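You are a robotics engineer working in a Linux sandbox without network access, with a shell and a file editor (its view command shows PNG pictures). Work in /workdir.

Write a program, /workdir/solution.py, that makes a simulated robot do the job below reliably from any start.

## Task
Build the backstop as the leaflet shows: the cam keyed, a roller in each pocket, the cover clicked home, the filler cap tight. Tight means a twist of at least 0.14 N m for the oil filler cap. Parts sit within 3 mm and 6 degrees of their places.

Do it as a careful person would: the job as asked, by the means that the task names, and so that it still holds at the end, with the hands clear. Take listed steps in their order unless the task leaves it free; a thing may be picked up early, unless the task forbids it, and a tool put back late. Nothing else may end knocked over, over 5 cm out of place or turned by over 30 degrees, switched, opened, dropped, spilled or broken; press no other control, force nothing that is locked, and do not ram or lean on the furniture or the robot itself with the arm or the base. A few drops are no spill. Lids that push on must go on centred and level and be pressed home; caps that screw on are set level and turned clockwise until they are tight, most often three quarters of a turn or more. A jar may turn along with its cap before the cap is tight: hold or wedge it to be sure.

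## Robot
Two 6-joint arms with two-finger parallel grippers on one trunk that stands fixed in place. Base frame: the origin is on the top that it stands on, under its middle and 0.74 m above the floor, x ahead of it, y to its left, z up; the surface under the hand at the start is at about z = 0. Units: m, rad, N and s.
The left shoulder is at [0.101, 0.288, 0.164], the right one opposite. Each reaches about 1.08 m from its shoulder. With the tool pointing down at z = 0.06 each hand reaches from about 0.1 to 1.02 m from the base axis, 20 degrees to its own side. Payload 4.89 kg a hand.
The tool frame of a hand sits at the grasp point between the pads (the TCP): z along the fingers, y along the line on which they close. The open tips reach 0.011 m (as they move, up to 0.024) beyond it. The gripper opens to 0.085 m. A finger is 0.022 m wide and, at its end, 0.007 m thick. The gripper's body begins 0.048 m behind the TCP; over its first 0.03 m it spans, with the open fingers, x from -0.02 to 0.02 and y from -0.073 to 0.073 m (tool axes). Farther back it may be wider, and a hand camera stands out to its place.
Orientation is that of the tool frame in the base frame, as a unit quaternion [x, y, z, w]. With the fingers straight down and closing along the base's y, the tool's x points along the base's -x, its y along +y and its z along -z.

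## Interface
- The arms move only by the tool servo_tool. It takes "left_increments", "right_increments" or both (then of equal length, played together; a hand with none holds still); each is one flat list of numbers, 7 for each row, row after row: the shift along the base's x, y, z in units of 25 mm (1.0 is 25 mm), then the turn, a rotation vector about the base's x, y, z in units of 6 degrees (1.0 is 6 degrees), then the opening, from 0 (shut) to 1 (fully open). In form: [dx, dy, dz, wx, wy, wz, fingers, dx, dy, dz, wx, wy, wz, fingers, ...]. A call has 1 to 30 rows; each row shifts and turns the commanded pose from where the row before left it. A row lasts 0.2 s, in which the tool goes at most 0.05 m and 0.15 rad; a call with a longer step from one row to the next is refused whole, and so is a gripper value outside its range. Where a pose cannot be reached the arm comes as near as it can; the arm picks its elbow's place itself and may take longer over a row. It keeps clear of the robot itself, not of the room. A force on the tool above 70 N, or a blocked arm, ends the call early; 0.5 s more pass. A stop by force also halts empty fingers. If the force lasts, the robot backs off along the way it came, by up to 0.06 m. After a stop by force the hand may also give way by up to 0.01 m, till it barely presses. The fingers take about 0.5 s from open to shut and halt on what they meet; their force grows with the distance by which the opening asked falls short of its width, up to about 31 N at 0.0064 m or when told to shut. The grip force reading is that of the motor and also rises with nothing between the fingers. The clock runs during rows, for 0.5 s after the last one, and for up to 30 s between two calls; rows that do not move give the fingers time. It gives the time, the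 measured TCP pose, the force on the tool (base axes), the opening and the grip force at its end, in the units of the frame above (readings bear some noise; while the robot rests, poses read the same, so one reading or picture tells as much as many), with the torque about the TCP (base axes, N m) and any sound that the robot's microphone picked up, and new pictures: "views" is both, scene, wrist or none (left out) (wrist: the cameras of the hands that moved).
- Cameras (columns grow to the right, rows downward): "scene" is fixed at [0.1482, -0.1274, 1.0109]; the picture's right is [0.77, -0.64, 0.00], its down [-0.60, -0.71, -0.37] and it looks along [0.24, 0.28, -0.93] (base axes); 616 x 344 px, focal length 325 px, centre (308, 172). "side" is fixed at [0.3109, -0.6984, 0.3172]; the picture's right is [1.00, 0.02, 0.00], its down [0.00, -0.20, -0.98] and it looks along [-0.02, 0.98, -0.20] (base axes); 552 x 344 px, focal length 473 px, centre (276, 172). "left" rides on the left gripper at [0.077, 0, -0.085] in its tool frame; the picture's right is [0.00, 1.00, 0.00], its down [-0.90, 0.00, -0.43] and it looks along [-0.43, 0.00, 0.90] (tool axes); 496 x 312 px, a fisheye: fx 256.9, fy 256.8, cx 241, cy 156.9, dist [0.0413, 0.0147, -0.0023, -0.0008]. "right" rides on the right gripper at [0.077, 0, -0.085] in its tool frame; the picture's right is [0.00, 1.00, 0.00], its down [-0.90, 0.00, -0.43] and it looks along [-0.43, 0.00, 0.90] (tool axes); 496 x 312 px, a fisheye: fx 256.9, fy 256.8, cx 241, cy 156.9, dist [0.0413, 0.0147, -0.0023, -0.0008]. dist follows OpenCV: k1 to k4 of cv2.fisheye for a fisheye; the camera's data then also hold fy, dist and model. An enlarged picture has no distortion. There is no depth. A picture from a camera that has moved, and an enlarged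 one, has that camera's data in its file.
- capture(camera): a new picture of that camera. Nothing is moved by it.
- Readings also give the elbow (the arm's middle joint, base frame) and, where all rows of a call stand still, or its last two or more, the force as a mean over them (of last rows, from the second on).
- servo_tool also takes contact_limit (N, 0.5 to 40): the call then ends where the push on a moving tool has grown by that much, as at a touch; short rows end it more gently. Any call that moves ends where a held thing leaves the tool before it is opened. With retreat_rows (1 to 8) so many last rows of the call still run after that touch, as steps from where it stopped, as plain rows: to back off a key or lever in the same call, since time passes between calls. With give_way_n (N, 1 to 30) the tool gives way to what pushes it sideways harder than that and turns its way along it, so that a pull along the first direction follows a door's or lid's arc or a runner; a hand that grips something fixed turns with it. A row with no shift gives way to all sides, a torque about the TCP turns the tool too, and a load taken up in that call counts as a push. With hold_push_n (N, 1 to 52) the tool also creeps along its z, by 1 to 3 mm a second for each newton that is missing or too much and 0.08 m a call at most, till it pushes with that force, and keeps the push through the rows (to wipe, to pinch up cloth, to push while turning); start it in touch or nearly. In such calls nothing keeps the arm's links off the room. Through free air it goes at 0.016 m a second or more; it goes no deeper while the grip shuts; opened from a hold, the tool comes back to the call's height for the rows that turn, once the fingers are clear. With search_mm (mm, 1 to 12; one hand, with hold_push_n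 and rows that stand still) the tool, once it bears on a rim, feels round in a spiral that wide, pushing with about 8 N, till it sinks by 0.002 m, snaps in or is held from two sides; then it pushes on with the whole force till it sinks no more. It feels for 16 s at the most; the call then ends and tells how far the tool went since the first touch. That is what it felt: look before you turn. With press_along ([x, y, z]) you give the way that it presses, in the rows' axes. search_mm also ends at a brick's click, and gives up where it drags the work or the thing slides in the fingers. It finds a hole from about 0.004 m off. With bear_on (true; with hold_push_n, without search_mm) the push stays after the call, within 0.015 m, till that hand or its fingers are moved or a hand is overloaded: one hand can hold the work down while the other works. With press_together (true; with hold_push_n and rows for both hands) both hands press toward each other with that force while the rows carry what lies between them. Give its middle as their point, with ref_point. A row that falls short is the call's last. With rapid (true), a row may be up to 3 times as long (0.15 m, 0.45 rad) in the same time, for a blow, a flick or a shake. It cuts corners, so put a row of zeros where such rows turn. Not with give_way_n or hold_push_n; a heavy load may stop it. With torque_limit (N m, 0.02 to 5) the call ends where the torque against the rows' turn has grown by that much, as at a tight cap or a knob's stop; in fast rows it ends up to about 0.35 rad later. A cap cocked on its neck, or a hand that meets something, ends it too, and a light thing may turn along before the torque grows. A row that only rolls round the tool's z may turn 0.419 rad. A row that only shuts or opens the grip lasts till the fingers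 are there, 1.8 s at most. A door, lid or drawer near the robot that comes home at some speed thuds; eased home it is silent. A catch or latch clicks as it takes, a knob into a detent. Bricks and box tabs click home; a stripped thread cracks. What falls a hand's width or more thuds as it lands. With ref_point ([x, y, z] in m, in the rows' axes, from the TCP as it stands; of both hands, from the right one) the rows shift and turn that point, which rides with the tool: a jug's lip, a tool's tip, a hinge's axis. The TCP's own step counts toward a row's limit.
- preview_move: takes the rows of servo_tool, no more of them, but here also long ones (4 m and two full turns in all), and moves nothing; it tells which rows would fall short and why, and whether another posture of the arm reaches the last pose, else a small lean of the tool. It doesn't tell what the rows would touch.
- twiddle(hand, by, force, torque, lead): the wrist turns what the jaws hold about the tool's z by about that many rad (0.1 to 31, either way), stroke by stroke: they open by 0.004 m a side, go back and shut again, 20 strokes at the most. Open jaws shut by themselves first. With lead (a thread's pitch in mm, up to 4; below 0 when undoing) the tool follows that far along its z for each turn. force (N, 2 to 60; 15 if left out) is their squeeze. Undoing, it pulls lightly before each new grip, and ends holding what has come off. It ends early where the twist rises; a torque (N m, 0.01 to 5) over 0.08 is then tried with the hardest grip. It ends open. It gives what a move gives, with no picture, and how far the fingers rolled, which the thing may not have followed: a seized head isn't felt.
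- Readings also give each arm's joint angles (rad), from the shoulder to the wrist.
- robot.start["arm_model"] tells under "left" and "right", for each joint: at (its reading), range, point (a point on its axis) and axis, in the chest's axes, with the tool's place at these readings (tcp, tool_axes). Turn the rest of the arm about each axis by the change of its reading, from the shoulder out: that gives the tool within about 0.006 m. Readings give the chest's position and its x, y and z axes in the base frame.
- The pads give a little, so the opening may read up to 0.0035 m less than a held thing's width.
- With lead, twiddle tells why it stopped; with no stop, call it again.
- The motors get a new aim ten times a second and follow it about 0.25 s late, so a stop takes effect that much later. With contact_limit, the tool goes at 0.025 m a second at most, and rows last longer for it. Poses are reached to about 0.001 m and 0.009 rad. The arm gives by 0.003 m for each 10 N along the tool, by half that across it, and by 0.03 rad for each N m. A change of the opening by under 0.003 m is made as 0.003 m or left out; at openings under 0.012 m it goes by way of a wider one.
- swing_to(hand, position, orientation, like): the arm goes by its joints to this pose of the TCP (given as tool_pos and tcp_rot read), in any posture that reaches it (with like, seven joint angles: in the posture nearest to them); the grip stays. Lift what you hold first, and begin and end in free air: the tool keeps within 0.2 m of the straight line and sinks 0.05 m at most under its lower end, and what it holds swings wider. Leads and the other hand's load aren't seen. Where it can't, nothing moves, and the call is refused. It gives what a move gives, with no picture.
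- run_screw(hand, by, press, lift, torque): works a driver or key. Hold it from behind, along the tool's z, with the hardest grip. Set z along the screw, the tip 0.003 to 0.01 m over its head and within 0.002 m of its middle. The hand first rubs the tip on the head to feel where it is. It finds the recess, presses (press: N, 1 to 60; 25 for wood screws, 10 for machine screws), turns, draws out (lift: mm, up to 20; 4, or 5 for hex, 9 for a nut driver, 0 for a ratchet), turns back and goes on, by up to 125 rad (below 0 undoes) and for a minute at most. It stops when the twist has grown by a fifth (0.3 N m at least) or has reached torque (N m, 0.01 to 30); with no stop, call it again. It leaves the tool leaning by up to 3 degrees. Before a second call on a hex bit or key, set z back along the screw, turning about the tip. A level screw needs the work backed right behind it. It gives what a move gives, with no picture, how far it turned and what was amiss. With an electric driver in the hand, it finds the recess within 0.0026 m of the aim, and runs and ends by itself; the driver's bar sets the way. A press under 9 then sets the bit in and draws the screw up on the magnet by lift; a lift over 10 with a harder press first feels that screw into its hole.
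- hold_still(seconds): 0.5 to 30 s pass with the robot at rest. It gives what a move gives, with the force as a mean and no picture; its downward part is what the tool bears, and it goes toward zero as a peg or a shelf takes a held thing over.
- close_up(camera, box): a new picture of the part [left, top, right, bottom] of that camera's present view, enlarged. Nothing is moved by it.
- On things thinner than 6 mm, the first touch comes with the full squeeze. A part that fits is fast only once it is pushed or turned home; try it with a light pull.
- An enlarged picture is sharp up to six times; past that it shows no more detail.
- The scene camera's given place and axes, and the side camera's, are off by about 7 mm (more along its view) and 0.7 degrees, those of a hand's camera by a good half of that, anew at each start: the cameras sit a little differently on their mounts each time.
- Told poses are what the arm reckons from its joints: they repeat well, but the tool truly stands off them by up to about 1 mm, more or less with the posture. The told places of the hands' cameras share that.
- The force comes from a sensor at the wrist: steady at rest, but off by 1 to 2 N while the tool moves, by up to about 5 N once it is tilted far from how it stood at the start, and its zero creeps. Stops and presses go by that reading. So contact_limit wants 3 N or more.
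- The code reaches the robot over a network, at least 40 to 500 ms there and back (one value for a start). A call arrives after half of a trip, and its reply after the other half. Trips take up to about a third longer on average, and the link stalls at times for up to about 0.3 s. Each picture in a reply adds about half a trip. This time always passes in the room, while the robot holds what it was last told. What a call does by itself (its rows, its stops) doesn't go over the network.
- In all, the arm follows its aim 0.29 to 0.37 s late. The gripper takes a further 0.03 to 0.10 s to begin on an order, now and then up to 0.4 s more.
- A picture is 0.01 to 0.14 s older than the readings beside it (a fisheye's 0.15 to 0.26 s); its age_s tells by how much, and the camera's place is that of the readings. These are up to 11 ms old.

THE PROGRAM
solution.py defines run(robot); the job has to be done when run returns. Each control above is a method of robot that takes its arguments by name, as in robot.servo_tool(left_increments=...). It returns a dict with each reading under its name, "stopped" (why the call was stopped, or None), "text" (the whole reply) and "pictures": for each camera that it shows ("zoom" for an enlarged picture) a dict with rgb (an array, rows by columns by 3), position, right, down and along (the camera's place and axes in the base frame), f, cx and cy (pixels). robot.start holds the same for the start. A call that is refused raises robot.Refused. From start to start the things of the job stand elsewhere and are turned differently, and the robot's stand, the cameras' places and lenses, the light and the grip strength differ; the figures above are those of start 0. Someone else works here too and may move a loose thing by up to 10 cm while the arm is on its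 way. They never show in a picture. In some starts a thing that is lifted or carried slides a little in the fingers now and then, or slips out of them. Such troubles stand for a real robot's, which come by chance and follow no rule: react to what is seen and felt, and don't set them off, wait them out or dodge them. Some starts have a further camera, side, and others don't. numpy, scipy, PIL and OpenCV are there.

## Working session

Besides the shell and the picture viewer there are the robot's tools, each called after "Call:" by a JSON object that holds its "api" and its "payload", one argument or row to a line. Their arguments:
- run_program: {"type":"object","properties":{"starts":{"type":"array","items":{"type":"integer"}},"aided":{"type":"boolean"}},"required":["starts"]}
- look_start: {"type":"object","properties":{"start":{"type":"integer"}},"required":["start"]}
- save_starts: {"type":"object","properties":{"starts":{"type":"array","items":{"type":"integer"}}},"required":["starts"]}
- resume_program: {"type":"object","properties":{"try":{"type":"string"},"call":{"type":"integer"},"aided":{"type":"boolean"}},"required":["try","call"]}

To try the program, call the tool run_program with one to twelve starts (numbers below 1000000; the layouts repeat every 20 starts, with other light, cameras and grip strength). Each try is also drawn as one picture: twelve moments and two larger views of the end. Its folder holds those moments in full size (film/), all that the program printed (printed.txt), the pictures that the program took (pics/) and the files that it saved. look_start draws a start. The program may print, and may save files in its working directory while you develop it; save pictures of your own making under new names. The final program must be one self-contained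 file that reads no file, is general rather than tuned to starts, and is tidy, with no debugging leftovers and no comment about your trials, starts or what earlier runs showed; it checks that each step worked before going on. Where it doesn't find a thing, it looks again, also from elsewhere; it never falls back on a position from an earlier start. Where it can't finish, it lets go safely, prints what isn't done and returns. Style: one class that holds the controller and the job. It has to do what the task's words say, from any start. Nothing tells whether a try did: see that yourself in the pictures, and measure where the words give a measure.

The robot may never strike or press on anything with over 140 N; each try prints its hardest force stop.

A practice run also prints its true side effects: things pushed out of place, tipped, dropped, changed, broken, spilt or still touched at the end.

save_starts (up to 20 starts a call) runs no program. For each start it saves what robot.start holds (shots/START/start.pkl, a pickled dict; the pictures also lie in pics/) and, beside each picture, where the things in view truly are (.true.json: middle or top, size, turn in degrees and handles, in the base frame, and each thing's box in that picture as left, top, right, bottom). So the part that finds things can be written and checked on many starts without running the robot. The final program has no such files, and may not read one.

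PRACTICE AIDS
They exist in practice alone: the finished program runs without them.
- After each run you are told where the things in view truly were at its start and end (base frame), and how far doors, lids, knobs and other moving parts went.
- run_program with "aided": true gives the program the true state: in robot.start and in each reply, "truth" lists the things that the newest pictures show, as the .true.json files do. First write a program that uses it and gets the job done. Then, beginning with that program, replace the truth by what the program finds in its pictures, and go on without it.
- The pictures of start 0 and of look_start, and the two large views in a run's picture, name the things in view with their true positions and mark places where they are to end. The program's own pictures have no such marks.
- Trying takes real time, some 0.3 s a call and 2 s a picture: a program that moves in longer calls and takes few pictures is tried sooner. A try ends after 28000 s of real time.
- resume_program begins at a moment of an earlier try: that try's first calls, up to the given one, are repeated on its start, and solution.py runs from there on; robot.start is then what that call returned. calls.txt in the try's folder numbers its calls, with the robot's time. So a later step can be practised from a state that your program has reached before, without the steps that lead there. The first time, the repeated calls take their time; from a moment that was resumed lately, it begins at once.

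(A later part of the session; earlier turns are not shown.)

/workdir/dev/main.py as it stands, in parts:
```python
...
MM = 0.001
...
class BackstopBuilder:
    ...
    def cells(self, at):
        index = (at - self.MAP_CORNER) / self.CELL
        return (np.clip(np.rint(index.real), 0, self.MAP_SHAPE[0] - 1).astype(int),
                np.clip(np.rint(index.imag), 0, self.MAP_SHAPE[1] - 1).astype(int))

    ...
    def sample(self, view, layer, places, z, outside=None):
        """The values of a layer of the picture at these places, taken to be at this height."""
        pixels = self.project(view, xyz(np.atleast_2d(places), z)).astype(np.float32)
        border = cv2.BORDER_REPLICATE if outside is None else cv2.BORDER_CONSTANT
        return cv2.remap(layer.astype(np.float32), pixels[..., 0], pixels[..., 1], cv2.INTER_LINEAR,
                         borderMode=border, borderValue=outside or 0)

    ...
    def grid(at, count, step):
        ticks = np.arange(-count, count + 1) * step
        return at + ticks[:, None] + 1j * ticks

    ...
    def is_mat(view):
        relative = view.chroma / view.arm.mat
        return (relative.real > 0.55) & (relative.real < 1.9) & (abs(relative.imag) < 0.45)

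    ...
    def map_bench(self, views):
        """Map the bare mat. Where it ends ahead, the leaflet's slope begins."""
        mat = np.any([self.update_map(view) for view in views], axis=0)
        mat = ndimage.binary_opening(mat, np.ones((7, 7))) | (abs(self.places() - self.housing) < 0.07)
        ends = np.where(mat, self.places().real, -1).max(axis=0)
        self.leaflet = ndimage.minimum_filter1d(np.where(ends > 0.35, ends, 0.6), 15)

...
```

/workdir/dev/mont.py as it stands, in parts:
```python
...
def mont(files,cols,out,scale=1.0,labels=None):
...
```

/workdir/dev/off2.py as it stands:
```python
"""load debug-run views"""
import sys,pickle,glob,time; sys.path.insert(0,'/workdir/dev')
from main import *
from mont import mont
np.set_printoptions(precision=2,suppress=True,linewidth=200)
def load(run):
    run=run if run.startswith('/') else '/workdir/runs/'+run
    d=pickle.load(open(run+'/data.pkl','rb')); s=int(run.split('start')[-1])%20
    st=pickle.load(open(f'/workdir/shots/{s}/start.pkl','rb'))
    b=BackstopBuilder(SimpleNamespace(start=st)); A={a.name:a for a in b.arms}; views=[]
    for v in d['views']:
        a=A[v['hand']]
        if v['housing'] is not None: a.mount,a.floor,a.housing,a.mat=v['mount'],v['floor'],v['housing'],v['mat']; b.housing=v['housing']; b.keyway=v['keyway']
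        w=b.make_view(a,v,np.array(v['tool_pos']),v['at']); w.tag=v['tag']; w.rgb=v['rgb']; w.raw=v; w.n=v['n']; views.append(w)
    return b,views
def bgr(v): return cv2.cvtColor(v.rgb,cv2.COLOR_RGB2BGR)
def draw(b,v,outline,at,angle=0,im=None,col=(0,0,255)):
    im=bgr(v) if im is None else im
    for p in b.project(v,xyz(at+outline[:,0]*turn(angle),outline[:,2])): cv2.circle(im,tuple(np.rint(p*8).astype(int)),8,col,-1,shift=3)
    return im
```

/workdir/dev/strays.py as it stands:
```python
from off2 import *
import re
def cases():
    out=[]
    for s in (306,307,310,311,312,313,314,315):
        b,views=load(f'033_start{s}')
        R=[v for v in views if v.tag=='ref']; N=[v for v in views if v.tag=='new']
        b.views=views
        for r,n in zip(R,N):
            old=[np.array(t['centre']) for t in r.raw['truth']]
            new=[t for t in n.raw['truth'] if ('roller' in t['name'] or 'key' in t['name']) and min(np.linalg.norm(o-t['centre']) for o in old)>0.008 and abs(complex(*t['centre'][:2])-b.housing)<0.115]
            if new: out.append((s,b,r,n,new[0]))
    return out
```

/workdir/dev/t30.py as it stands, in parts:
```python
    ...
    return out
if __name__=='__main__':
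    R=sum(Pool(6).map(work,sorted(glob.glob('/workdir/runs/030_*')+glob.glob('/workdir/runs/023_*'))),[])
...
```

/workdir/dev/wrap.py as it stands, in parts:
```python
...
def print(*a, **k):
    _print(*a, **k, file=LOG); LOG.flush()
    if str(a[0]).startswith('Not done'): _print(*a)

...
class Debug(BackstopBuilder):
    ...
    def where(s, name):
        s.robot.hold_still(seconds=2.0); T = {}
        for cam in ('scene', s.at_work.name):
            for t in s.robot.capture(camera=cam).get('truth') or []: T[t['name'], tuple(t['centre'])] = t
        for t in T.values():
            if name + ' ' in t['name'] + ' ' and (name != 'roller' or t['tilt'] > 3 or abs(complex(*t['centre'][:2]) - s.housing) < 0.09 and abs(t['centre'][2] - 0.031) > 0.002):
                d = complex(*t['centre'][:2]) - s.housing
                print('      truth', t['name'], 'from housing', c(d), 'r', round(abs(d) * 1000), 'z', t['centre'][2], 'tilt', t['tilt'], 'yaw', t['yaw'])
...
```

View /workdir/pics/m1.png

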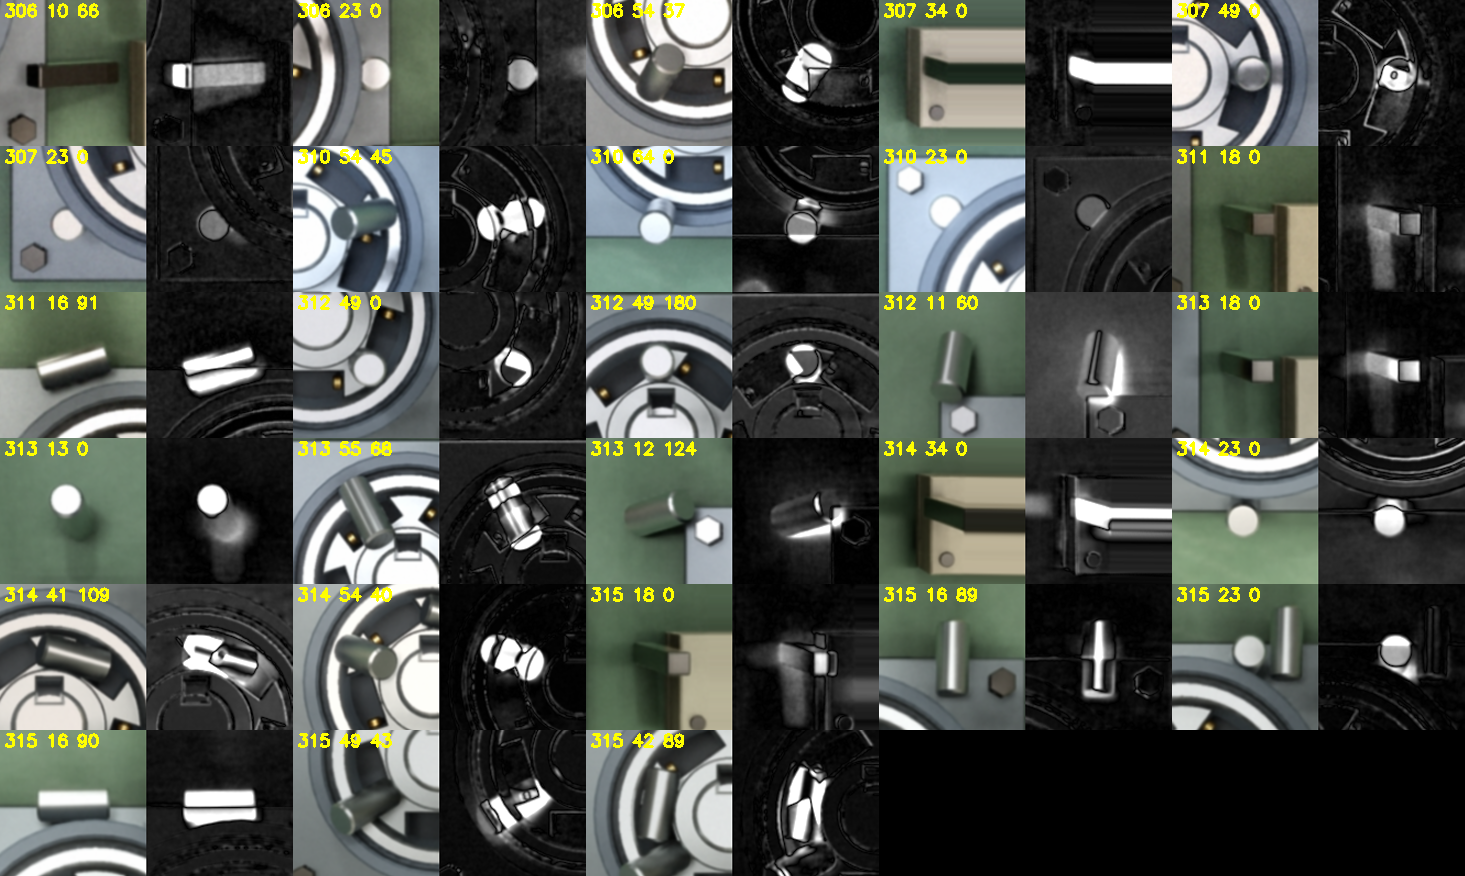

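```bash
cd /workdir/dev; cat > t38.py <<'E'
from strays import *
def terrain(b,at,ignore=False):
    r=abs(at-b.housing)/MM
    prof=np.array([60,52,44.5,50.5,10,16])[np.searchsorted([17,20.5,42,48.5,70],r)]*MM
    return np.where((b.free|ignore)[b.cells(at)]&(r>55),0,prof)
def change(b,before,after):
    ratio=cv2.medianBlur(np.uint8(np.clip(100*(after.image/before.image).mean(2),0,255)),151)[...,None]/100
    old=before.image*ratio
    k=np.ones((3,3),np.uint8)
    new=after.image
    d=np.maximum(np.maximum(new-cv2.dilate(old,k),cv2.erode(old,k)-new),0)
    return d.max(2)
def blobs(b,before,after,thr=0.9):
    d=change(b,before,after)
    m=(d>thr)&~b.is_mat(after)
    G=b.grid(after.at,200,0.5*MM)
    M=b.sample(after,m,G,0.03,0)>0.5
    M=ndimage.binary_opening(M,iterations=1)
    M=ndimage.binary_closing(M,iterations=5)
    M=ndimage.binary_opening(ndimage.binary_fill_holes(M),iterations=4)
    L,n=ndimage.label(M); out=[]
    cam=after.tool+after.arm.mount[:3]@after.axes; c=complex(*cam[:2])
    for l in range(1,n+1):
        P=G[L==l]
        if len(P)*.25<30: continue
        for z in np.arange(0.07,0,-0.002):
            Q=c+(P-c)*(cam[2]-z)/(cam[2]-0.03)
            if z<terrain(b,Q.mean())+0.008: break
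        out.append(Q)
    return sorted(out,key=len,reverse=True),d,M,G
if __name__=='__main__':
  ims=[];lab=[];last=None
  for s,b,r,n,t in cases():
    if b is not last: b.map_bench([v for v in b.views if v.tag=='survey'][:6]); last=b
    at=complex(*t['centre'][:2])
    B,d,M,G=blobs(b,r,n)
    info=[(len(P)//4,np.round((P.mean()-at)*1000,1)) for P in B]
    if t['centre'][2]<0.007: continue
    print(s,t['name'][-6:],t['centre'][2],t['tilt'],round(abs(at-b.housing)*1000),info)
    G2=b.grid(at,66,0.4*MM); z=t['centre'][2]
    im=np.clip(b.sample(n,n.image,G2,z)**2-4,0,255).astype(np.uint8)[...,::-1].copy()
    im2=cv2.cvtColor(np.clip(b.sample(n,d,G2,z)*50,0,255).astype(np.uint8),cv2.COLOR_GRAY2BGR)
    for P in B:
        q=(P-at)/(0.4*MM)+66+66j; h=cv2.convexHull(np.int32(np.c_[q.imag,q.real])); cv2.polylines(im,[h],True,(0,0,255))
    ims.append(np.hstack([im,im2])); lab.append(f"{s} {z*1000:.0f} {t['tilt']}")
  mont(ims,5,'/workdir/pics/m1.png',1.1,lab)
E
python t38.py
```

```text
306 ft key 0.01 66 83 [(230, np.complex128(1-1.6j)), (161, np.complex128(-0.8-93.6j)), (43, np.complex128(23.3-21.8j)), (39, np.complex128(1.6-65.8j))]
306 roller 0.023 0 55 [(106, np.complex128(0.5+4.4j))]
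306 roller 0.054 37 26 [(330, np.complex128(-0.3+1.4j)), (117, np.complex128(-57.4+14j))]
307 ft key 0.034 0 111 []
307 roller 0.049 0 26 [(283, np.complex128(3.9+2j))]
307 roller 0.023 0 55 [(90, np.complex128(3-3j))]
310 roller 0.054 45 27 [(209, np.complex128(3.9-2.8j)), (30, np.complex128(-5+8.9j))]
310 roller 0.064 0 44 [(270, np.complex128(1.7+0j))]
310 roller 0.023 0 54 [(77, np.complex128(-3.6-3.2j))]
311 ft key 0.018 0 88 [(621, np.complex128(-50.9-102.2j)), (86, np.complex128(2.7+12.4j)), (43, np.complex128(1-64.7j)), (42, np.complex128(10.3-76j))]
311 roller 0.016 91 65 [(299, np.complex128(2.6+0.5j))]
312 roller 0.049 0 26 [(686, np.complex128(6.3+1.9j)), (574, np.complex128(-45.8-36.1j))]
312 roller 0.049 180 26 [(577, np.complex128(-5.2-3.1j))]
312 roller 0.011 60 96 []
313 ft key 0.018 0 85 [(1431, np.complex128(5.7-73.5j)), (863, np.complex128(-55.9-89.6j)), (70, np.complex128(3.2+7.7j)), (54, np.complex128(-33.6-79.2j)), (49, np.complex128(-77.4-137j)), (44, np.complex128(-23-57.4j)), (38, np.complex128(-45.9-74.6j)), (33, np.complex128(-36.2-102.4j)), (32, np.complex128(-2.8-89.5j))]
313 roller 0.013 0 100 [(88, np.complex128(-5.9-3.6j))]
313 roller 0.055 68 29 [(395, np.complex128(1.4+1.4j))]
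313 roller 0.012 124 96 [(198, np.complex128(22.7+75j))]
314 ft key 0.034 0 107 [(41, np.complex128(71.2-53.8j))]
314 roller 0.023 0 58 [(150, np.complex128(2.8-0.6j)), (34, np.complex128(-93+9j))]
314 roller 0.041 109 27 [(864, np.complex128(3.3+8.9j))]
314 roller 0.054 40 26 [(310, np.complex128(0.2+0.2j))]
315 ft key 0.018 0 97 [(81, np.complex128(0.7+4.2j))]
315 roller 0.016 89 72 [(189, np.complex128(4.3-0.3j))]
315 roller 0.023 0 58 [(141, np.complex128(-1.1+3.2j))]
315 roller 0.016 90 62 [(288, np.complex128(1.7+0.3j))]
315 roller 0.049 43 32 [(328, np.complex128(1.8+2.6j)), (69, np.complex128(-78.5+24.4j))]
315 roller 0.042 89 26 [(820, np.complex128(-36+20.3j)), (438, np.complex128(3.6+0.8j)), (66, np.complex128(-47.5-29.8j)), (53, np.complex128(-43.4+58.8j))]
```

View /workdir/pics/m1.png

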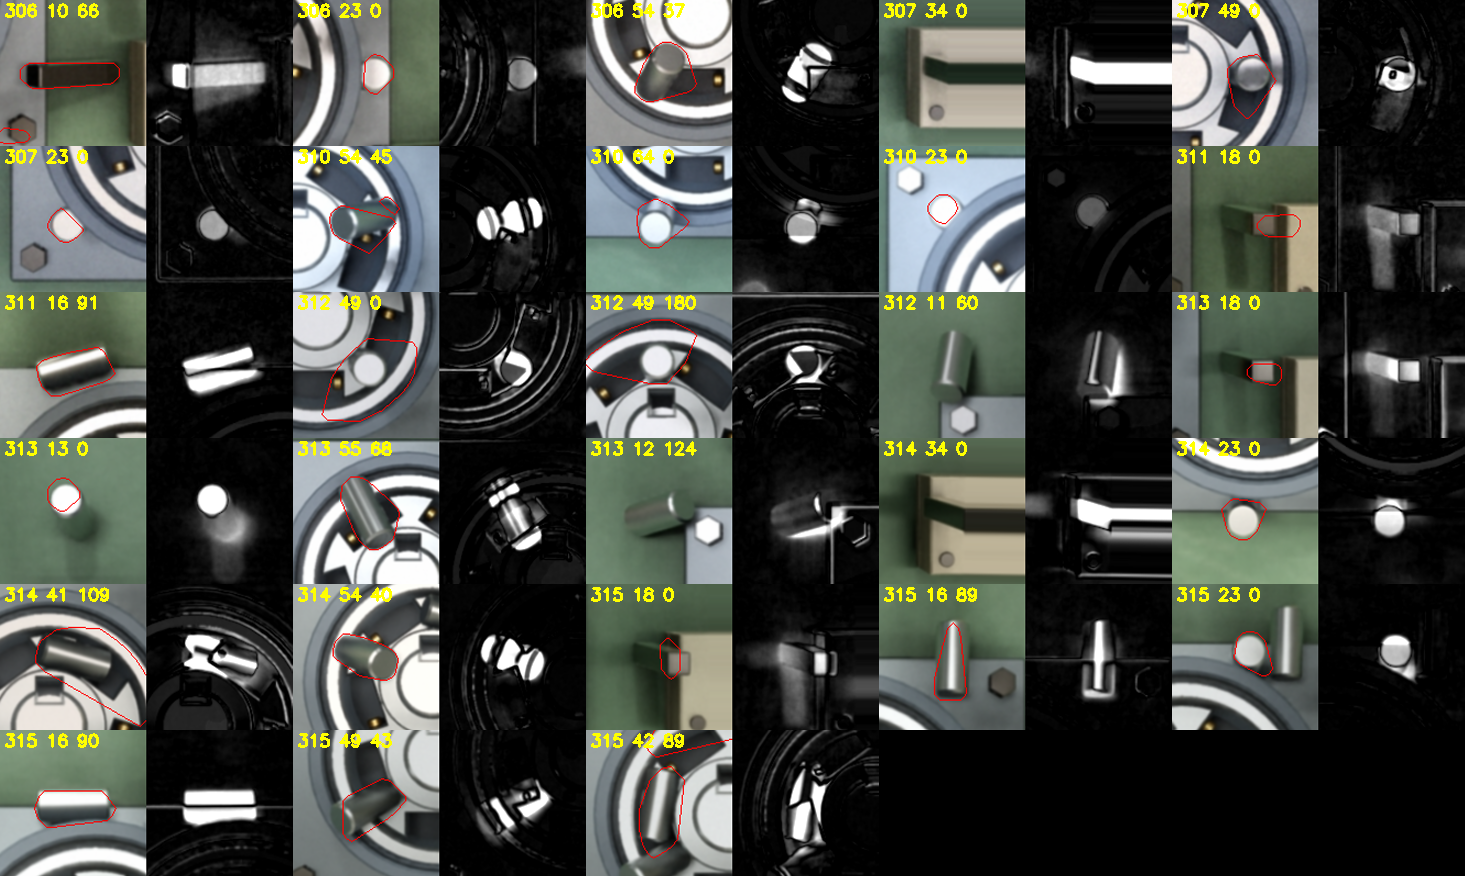

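```bash
cd /workdir/dev; cat > t39.py <<'E'
from t38 import *
ims=[];lab=[]
for s,b,r,n,t in cases():
    if (s,t['centre'][2],t['tilt']) in ((313,0.018,0),(312,0.049,0),(315,0.042,89)):
        print(s,(n.tool-r.tool)*1000,(Rotation.from_matrix(n.axes)*Rotation.from_matrix(r.axes).inv()).as_rotvec(degrees=True),np.median(n.image/r.image))
        d=change(b,r,n)
        ims+=[bgr(r),bgr(n),cv2.cvtColor(np.clip(d*80,0,255).astype(np.uint8),cv2.COLOR_GRAY2BGR)]
mont(ims,3,'/workdir/pics/m1.png',0.7)
E
python t39.py
```

```text
312 [-0.2  0.5  0.1] [ 0.06 -0.32  0.06] 0.9658884
313 [-0.2  0.5  0.9] [0.47 0.69 0.25] 1.0189757
315 [-1.   0.3  0.3] [-0.03  0.17  0.16] 0.9837139
```

View /workdir/pics/m1.png

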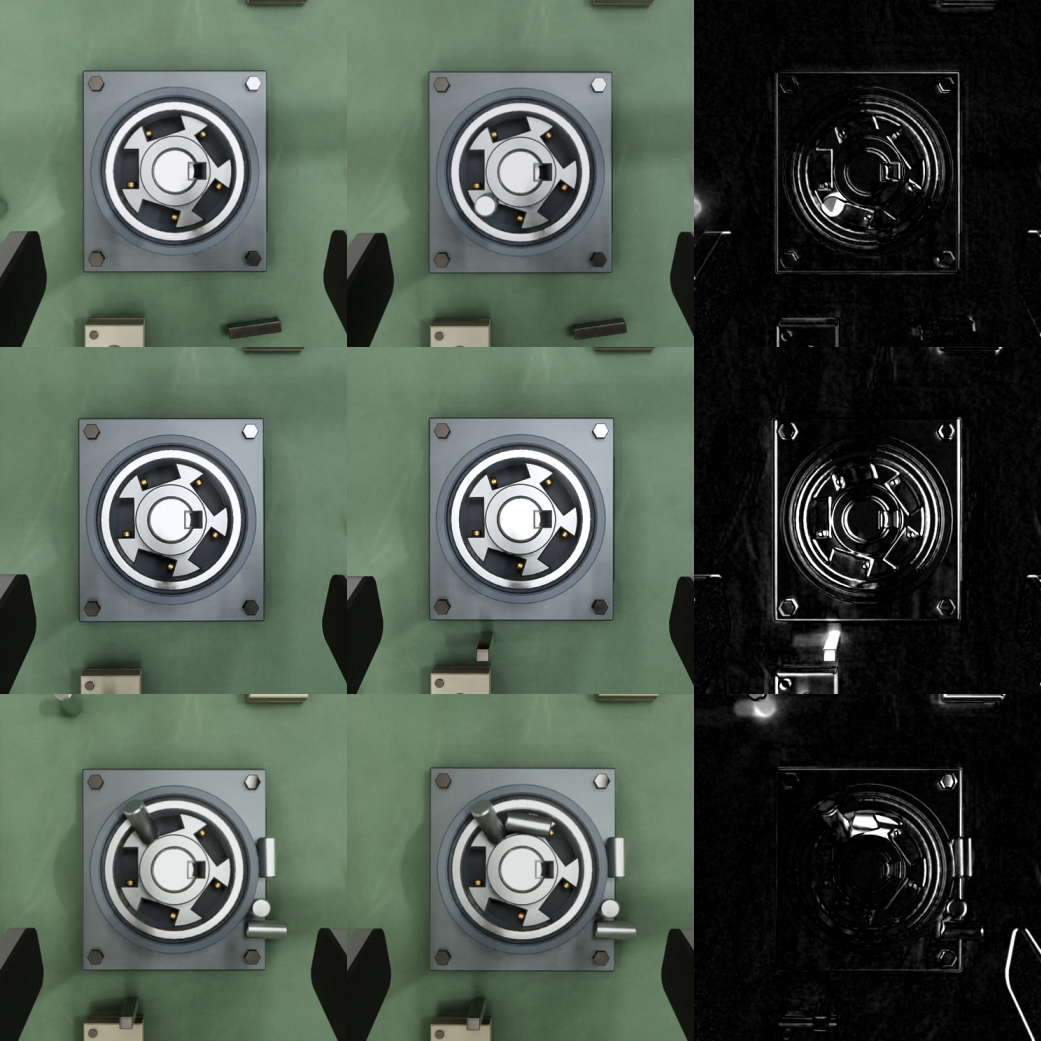

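```bash
cd /workdir/dev; cat > t38.py <<'E'
from strays import *
def terrain(b,at,ignore=False):
    r=abs(at-b.housing)/MM
    prof=np.array([60,52,44.5,50.5,10,16])[np.searchsorted([17,20.5,42,48.5,70],r)]*MM
    return np.where((b.free|ignore)[b.cells(at)]&(r>55),0,prof)
def blobs(b,before,after,thr=0.9,thr2=1.8):
    G=b.grid(after.at,150,0.7*MM)
    old,new=(b.sample(v,v.image,G,0.03) for v in (before,after))
    old*=cv2.medianBlur(np.uint8(np.clip(100*(new/old).mean(2),0,255)),101)[...,None]/100
    k=np.ones((2,2),np.uint8)
    d=abs(new-old).max(2)
    mat=b.sample(after,b.is_mat(after),G,0.03)>0.5
    M=d>np.where(mat,thr2,thr)
    M=ndimage.binary_opening(M,np.ones((2,2)))
    M=ndimage.binary_closing(M,iterations=3)
    M=ndimage.binary_opening(ndimage.binary_fill_holes(M),iterations=3)
    L,n=ndimage.label(M); out=[]
    cam=after.tool+after.arm.mount[:3]@after.axes; c=complex(*cam[:2])
    for l in range(1,n+1):
        P=G[L==l]
        if len(P)*.49<30: continue
        for z in np.arange(0.07,0,-0.002):
            Q=c+(P-c)*(cam[2]-z)/(cam[2]-0.03)
            if z<terrain(b,Q.mean())+0.008: break
        out.append((d[L==l].sum(),Q))
    return [q for _,q in sorted(out,key=lambda x:-x[0])],d,M,G
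if __name__=='__main__':
  ims=[];lab=[];last=None
  for s,b,r,n,t in cases():
    if b is not last: b.map_bench([v for v in b.views if v.tag=='survey'][:6]); last=b
    at=complex(*t['centre'][:2])
    B,d,M,G=blobs(b,r,n)
    info=[(len(P)//2,complex(np.round((P.mean()-at)*1000))) for P in B]
    if t['centre'][2]<0.007: continue
    print(s,t['name'][-6:],t['centre'][2],t['tilt'],round(abs(at-b.housing)*1000),info)
    G2=b.grid(at,66,0.4*MM); z=t['centre'][2]
    im=np.clip(b.sample(n,n.image,G2,z)**2-4,0,255).astype(np.uint8)[...,::-1].copy()
    for P in B:
        q=(P-at)/(0.4*MM)+66+66j; h=cv2.convexHull(np.int32(np.c_[q.imag,q.real])); cv2.polylines(im,[h],True,(0,0,255))
    ims.append(im); lab.append(f"{s} {z*1000:.0f} {t['tilt']}")
  mont(ims,10,'/workdir/pics/m1.png',1.1,lab)
E
python t38.py
```

```text
306 ft key 0.01 66 83 [(365, (2-1j))]
306 roller 0.023 0 55 [(248, (-3+38j)), (101, (1+4j))]
306 roller 0.054 37 26 [(442, 2j), (232, (71-4j))]
307 ft key 0.034 0 111 [(87, (-1-4j))]
307 roller 0.049 0 26 [(339, (4+2j))]
307 roller 0.023 0 55 [(97, (3-3j))]
310 roller 0.054 45 27 [(705, (1+1j)), (447, (28-52j)), (154, (-72+78j)), (89, (-3-59j)), (32, (-17-19j))]
310 roller 0.064 0 44 [(317, (1+0j)), (230, (45-26j)), (47, (-137+81j))]
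310 roller 0.023 0 54 [(85, (-3-3j))]
311 ft key 0.018 0 88 [(244, (7+2j))]
311 roller 0.016 91 65 [(319, (3+1j))]
312 roller 0.049 0 26 [(181, 0j)]
312 roller 0.049 180 26 [(225, 0j)]
312 roller 0.011 60 96 [(253, (2+3j))]
313 ft key 0.018 0 85 [(172, (2+2j))]
313 roller 0.013 0 100 [(237, 0j), (72, (72+78j))]
313 roller 0.055 68 29 [(519, (1+1j))]
313 roller 0.012 124 96 [(89, (8+11j))]
314 ft key 0.034 0 107 [(115, (1+1j)), (91, (73-49j)), (34, (-22-66j)), (57, (4-93j))]
314 roller 0.023 0 58 [(5904, (-57+6j)), (158, (3-1j)), (189, (40+5j))]
314 roller 0.041 109 27 [(588, (1+3j))]
314 roller 0.054 40 26 [(368, 0j)]
315 ft key 0.018 0 97 [(106, (5-2j)), (94, 4j), (203, (-30-57j)), (63, (-40-123j))]
315 roller 0.016 89 72 [(240, (4-0j)), (81, (28-37j))]
315 roller 0.023 0 58 [(171, (-1+4j))]
315 roller 0.016 90 62 [(294, (2-0j))]
315 roller 0.049 43 32 [(466, (3+0j)), (197, (-118-51j))]
315 roller 0.042 89 26 [(586, (5-1j)), (122, (74-80j))]
```

View /workdir/pics/m1.png

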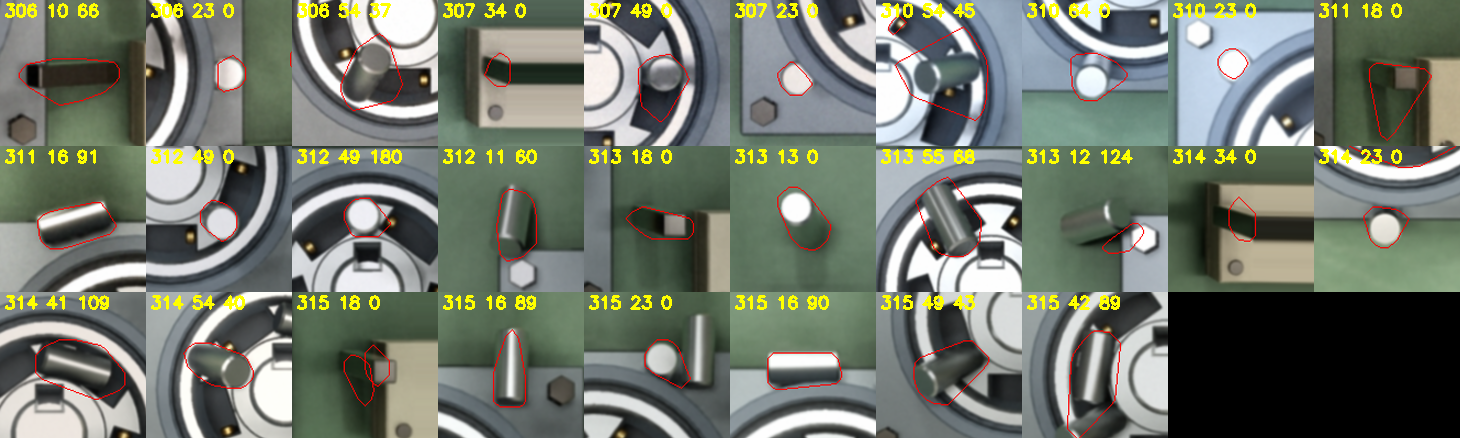

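```bash
cd /workdir/dev; python - <<'E'
s=open('t38.py').read()
s=s.replace("""    k=np.ones((2,2),np.uint8)
    d=abs(new-old).max(2)
""","""    k=np.ones((3,3),np.uint8)
    d=np.maximum(new-cv2.dilate(old,k),cv2.erode(old,k)-new).max(2)
""").replace("thr=0.9,thr2=1.8","thr=0.8,thr2=1.5").replace("    M=ndimage.binary_opening(M,np.ones((2,2)))\n","")
s=s.replace("info=[(len(P)//2,complex(np.round((P.mean()-at)*1000))) for P in B]","info=[(len(P)//2,complex(np.round((P.mean()-at)*1000)),'vac' if any(abs(complex(*o['centre'][:2])-P.mean())<0.015 for o in r.raw['truth']) else '') for P in B]")
open('t38.py','w').write(s)
E
python t38.py; cat > t39.py <<'E'
from t38 import *
ims=[];lab=[]
for s,b,r,n,t in cases():
    if (s,t['centre'][2],t['tilt']) in ((314,0.023,0),(310,0.054,45)):
        print(s,(n.tool-r.tool)*1000,(Rotation.from_matrix(n.axes)*Rotation.from_matrix(r.axes).inv()).as_rotvec(degrees=True),np.median(n.image/r.image))
        B,d,M,G=blobs(b,r,n)
        ims+=[cv2.resize(bgr(r),(301,301)),cv2.resize(bgr(n),(301,301)),cv2.cvtColor(np.clip(d*80,0,255).astype(np.uint8),cv2.COLOR_GRAY2BGR)]
mont(ims,3,'/workdir/pics/m2.png',1)
E
python t39.py
```

```text
306 ft key 0.01 66 83 [(395, (2-1j), '')]
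306 roller 0.023 0 55 [(260, (-3+37j), 'vac'), (103, 4j, '')]
306 roller 0.054 37 26 [(365, (-0+2j), ''), (209, (72-4j), 'vac')]
307 ft key 0.034 0 111 [(72, (-1-3j), '')]
307 roller 0.049 0 26 [(290, (3+2j), '')]
307 roller 0.023 0 55 [(99, (3-4j), '')]
310 roller 0.054 45 27 [(335, (-0+0j), ''), (138, (-73+79j), 'vac')]
310 roller 0.064 0 44 [(297, (2+0j), ''), (201, (46-27j), 'vac')]
310 roller 0.023 0 54 [(90, (-4-3j), '')]
311 ft key 0.018 0 88 [(274, (7+2j), '')]
311 roller 0.016 91 65 [(310, (3+1j), '')]
312 roller 0.049 0 26 [(191, (1+0j), '')]
312 roller 0.049 180 26 [(172, (-0-0j), '')]
312 roller 0.011 60 96 [(270, 3j, '')]
313 ft key 0.018 0 85 [(187, (2+1j), '')]
313 roller 0.013 0 100 [(260, (1+0j), '')]
313 roller 0.055 68 29 [(434, (1+1j), '')]
313 roller 0.012 124 96 [(231, (6+5j), '')]
314 ft key 0.034 0 107 [(101, (1+0j), ''), (38, (1-17j), ''), (32, (-42-126j), '')]
314 roller 0.023 0 58 [(154, (3-1j), ''), (205, (39+4j), 'vac'), (251, (-57+5j), 'vac'), (35, (-68-20j), '')]
314 roller 0.041 109 27 [(553, (2+5j), ''), (223, (26-5j), 'vac')]
314 roller 0.054 40 26 [(314, 0j, '')]
315 ft key 0.018 0 97 [(129, (6-2j), ''), (94, 4j, '')]
315 roller 0.016 89 72 [(236, (4-0j), '')]
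315 roller 0.023 0 58 [(157, (-1+3j), 'vac')]
315 roller 0.016 90 62 [(293, (2+0j), '')]
315 roller 0.049 43 32 [(432, (2+0j), ''), (187, (-118-52j), 'vac')]
315 roller 0.042 89 26 [(390, (5+1j), ''), (114, (74-80j), 'vac')]
310 [-0.3  1.5 -1.7] [ 0.42  0.25 -0.29] 1.0281458
314 [ 1.5 -0.5 -0.1] [-0.46  0.36  0.15] 1.064318
```

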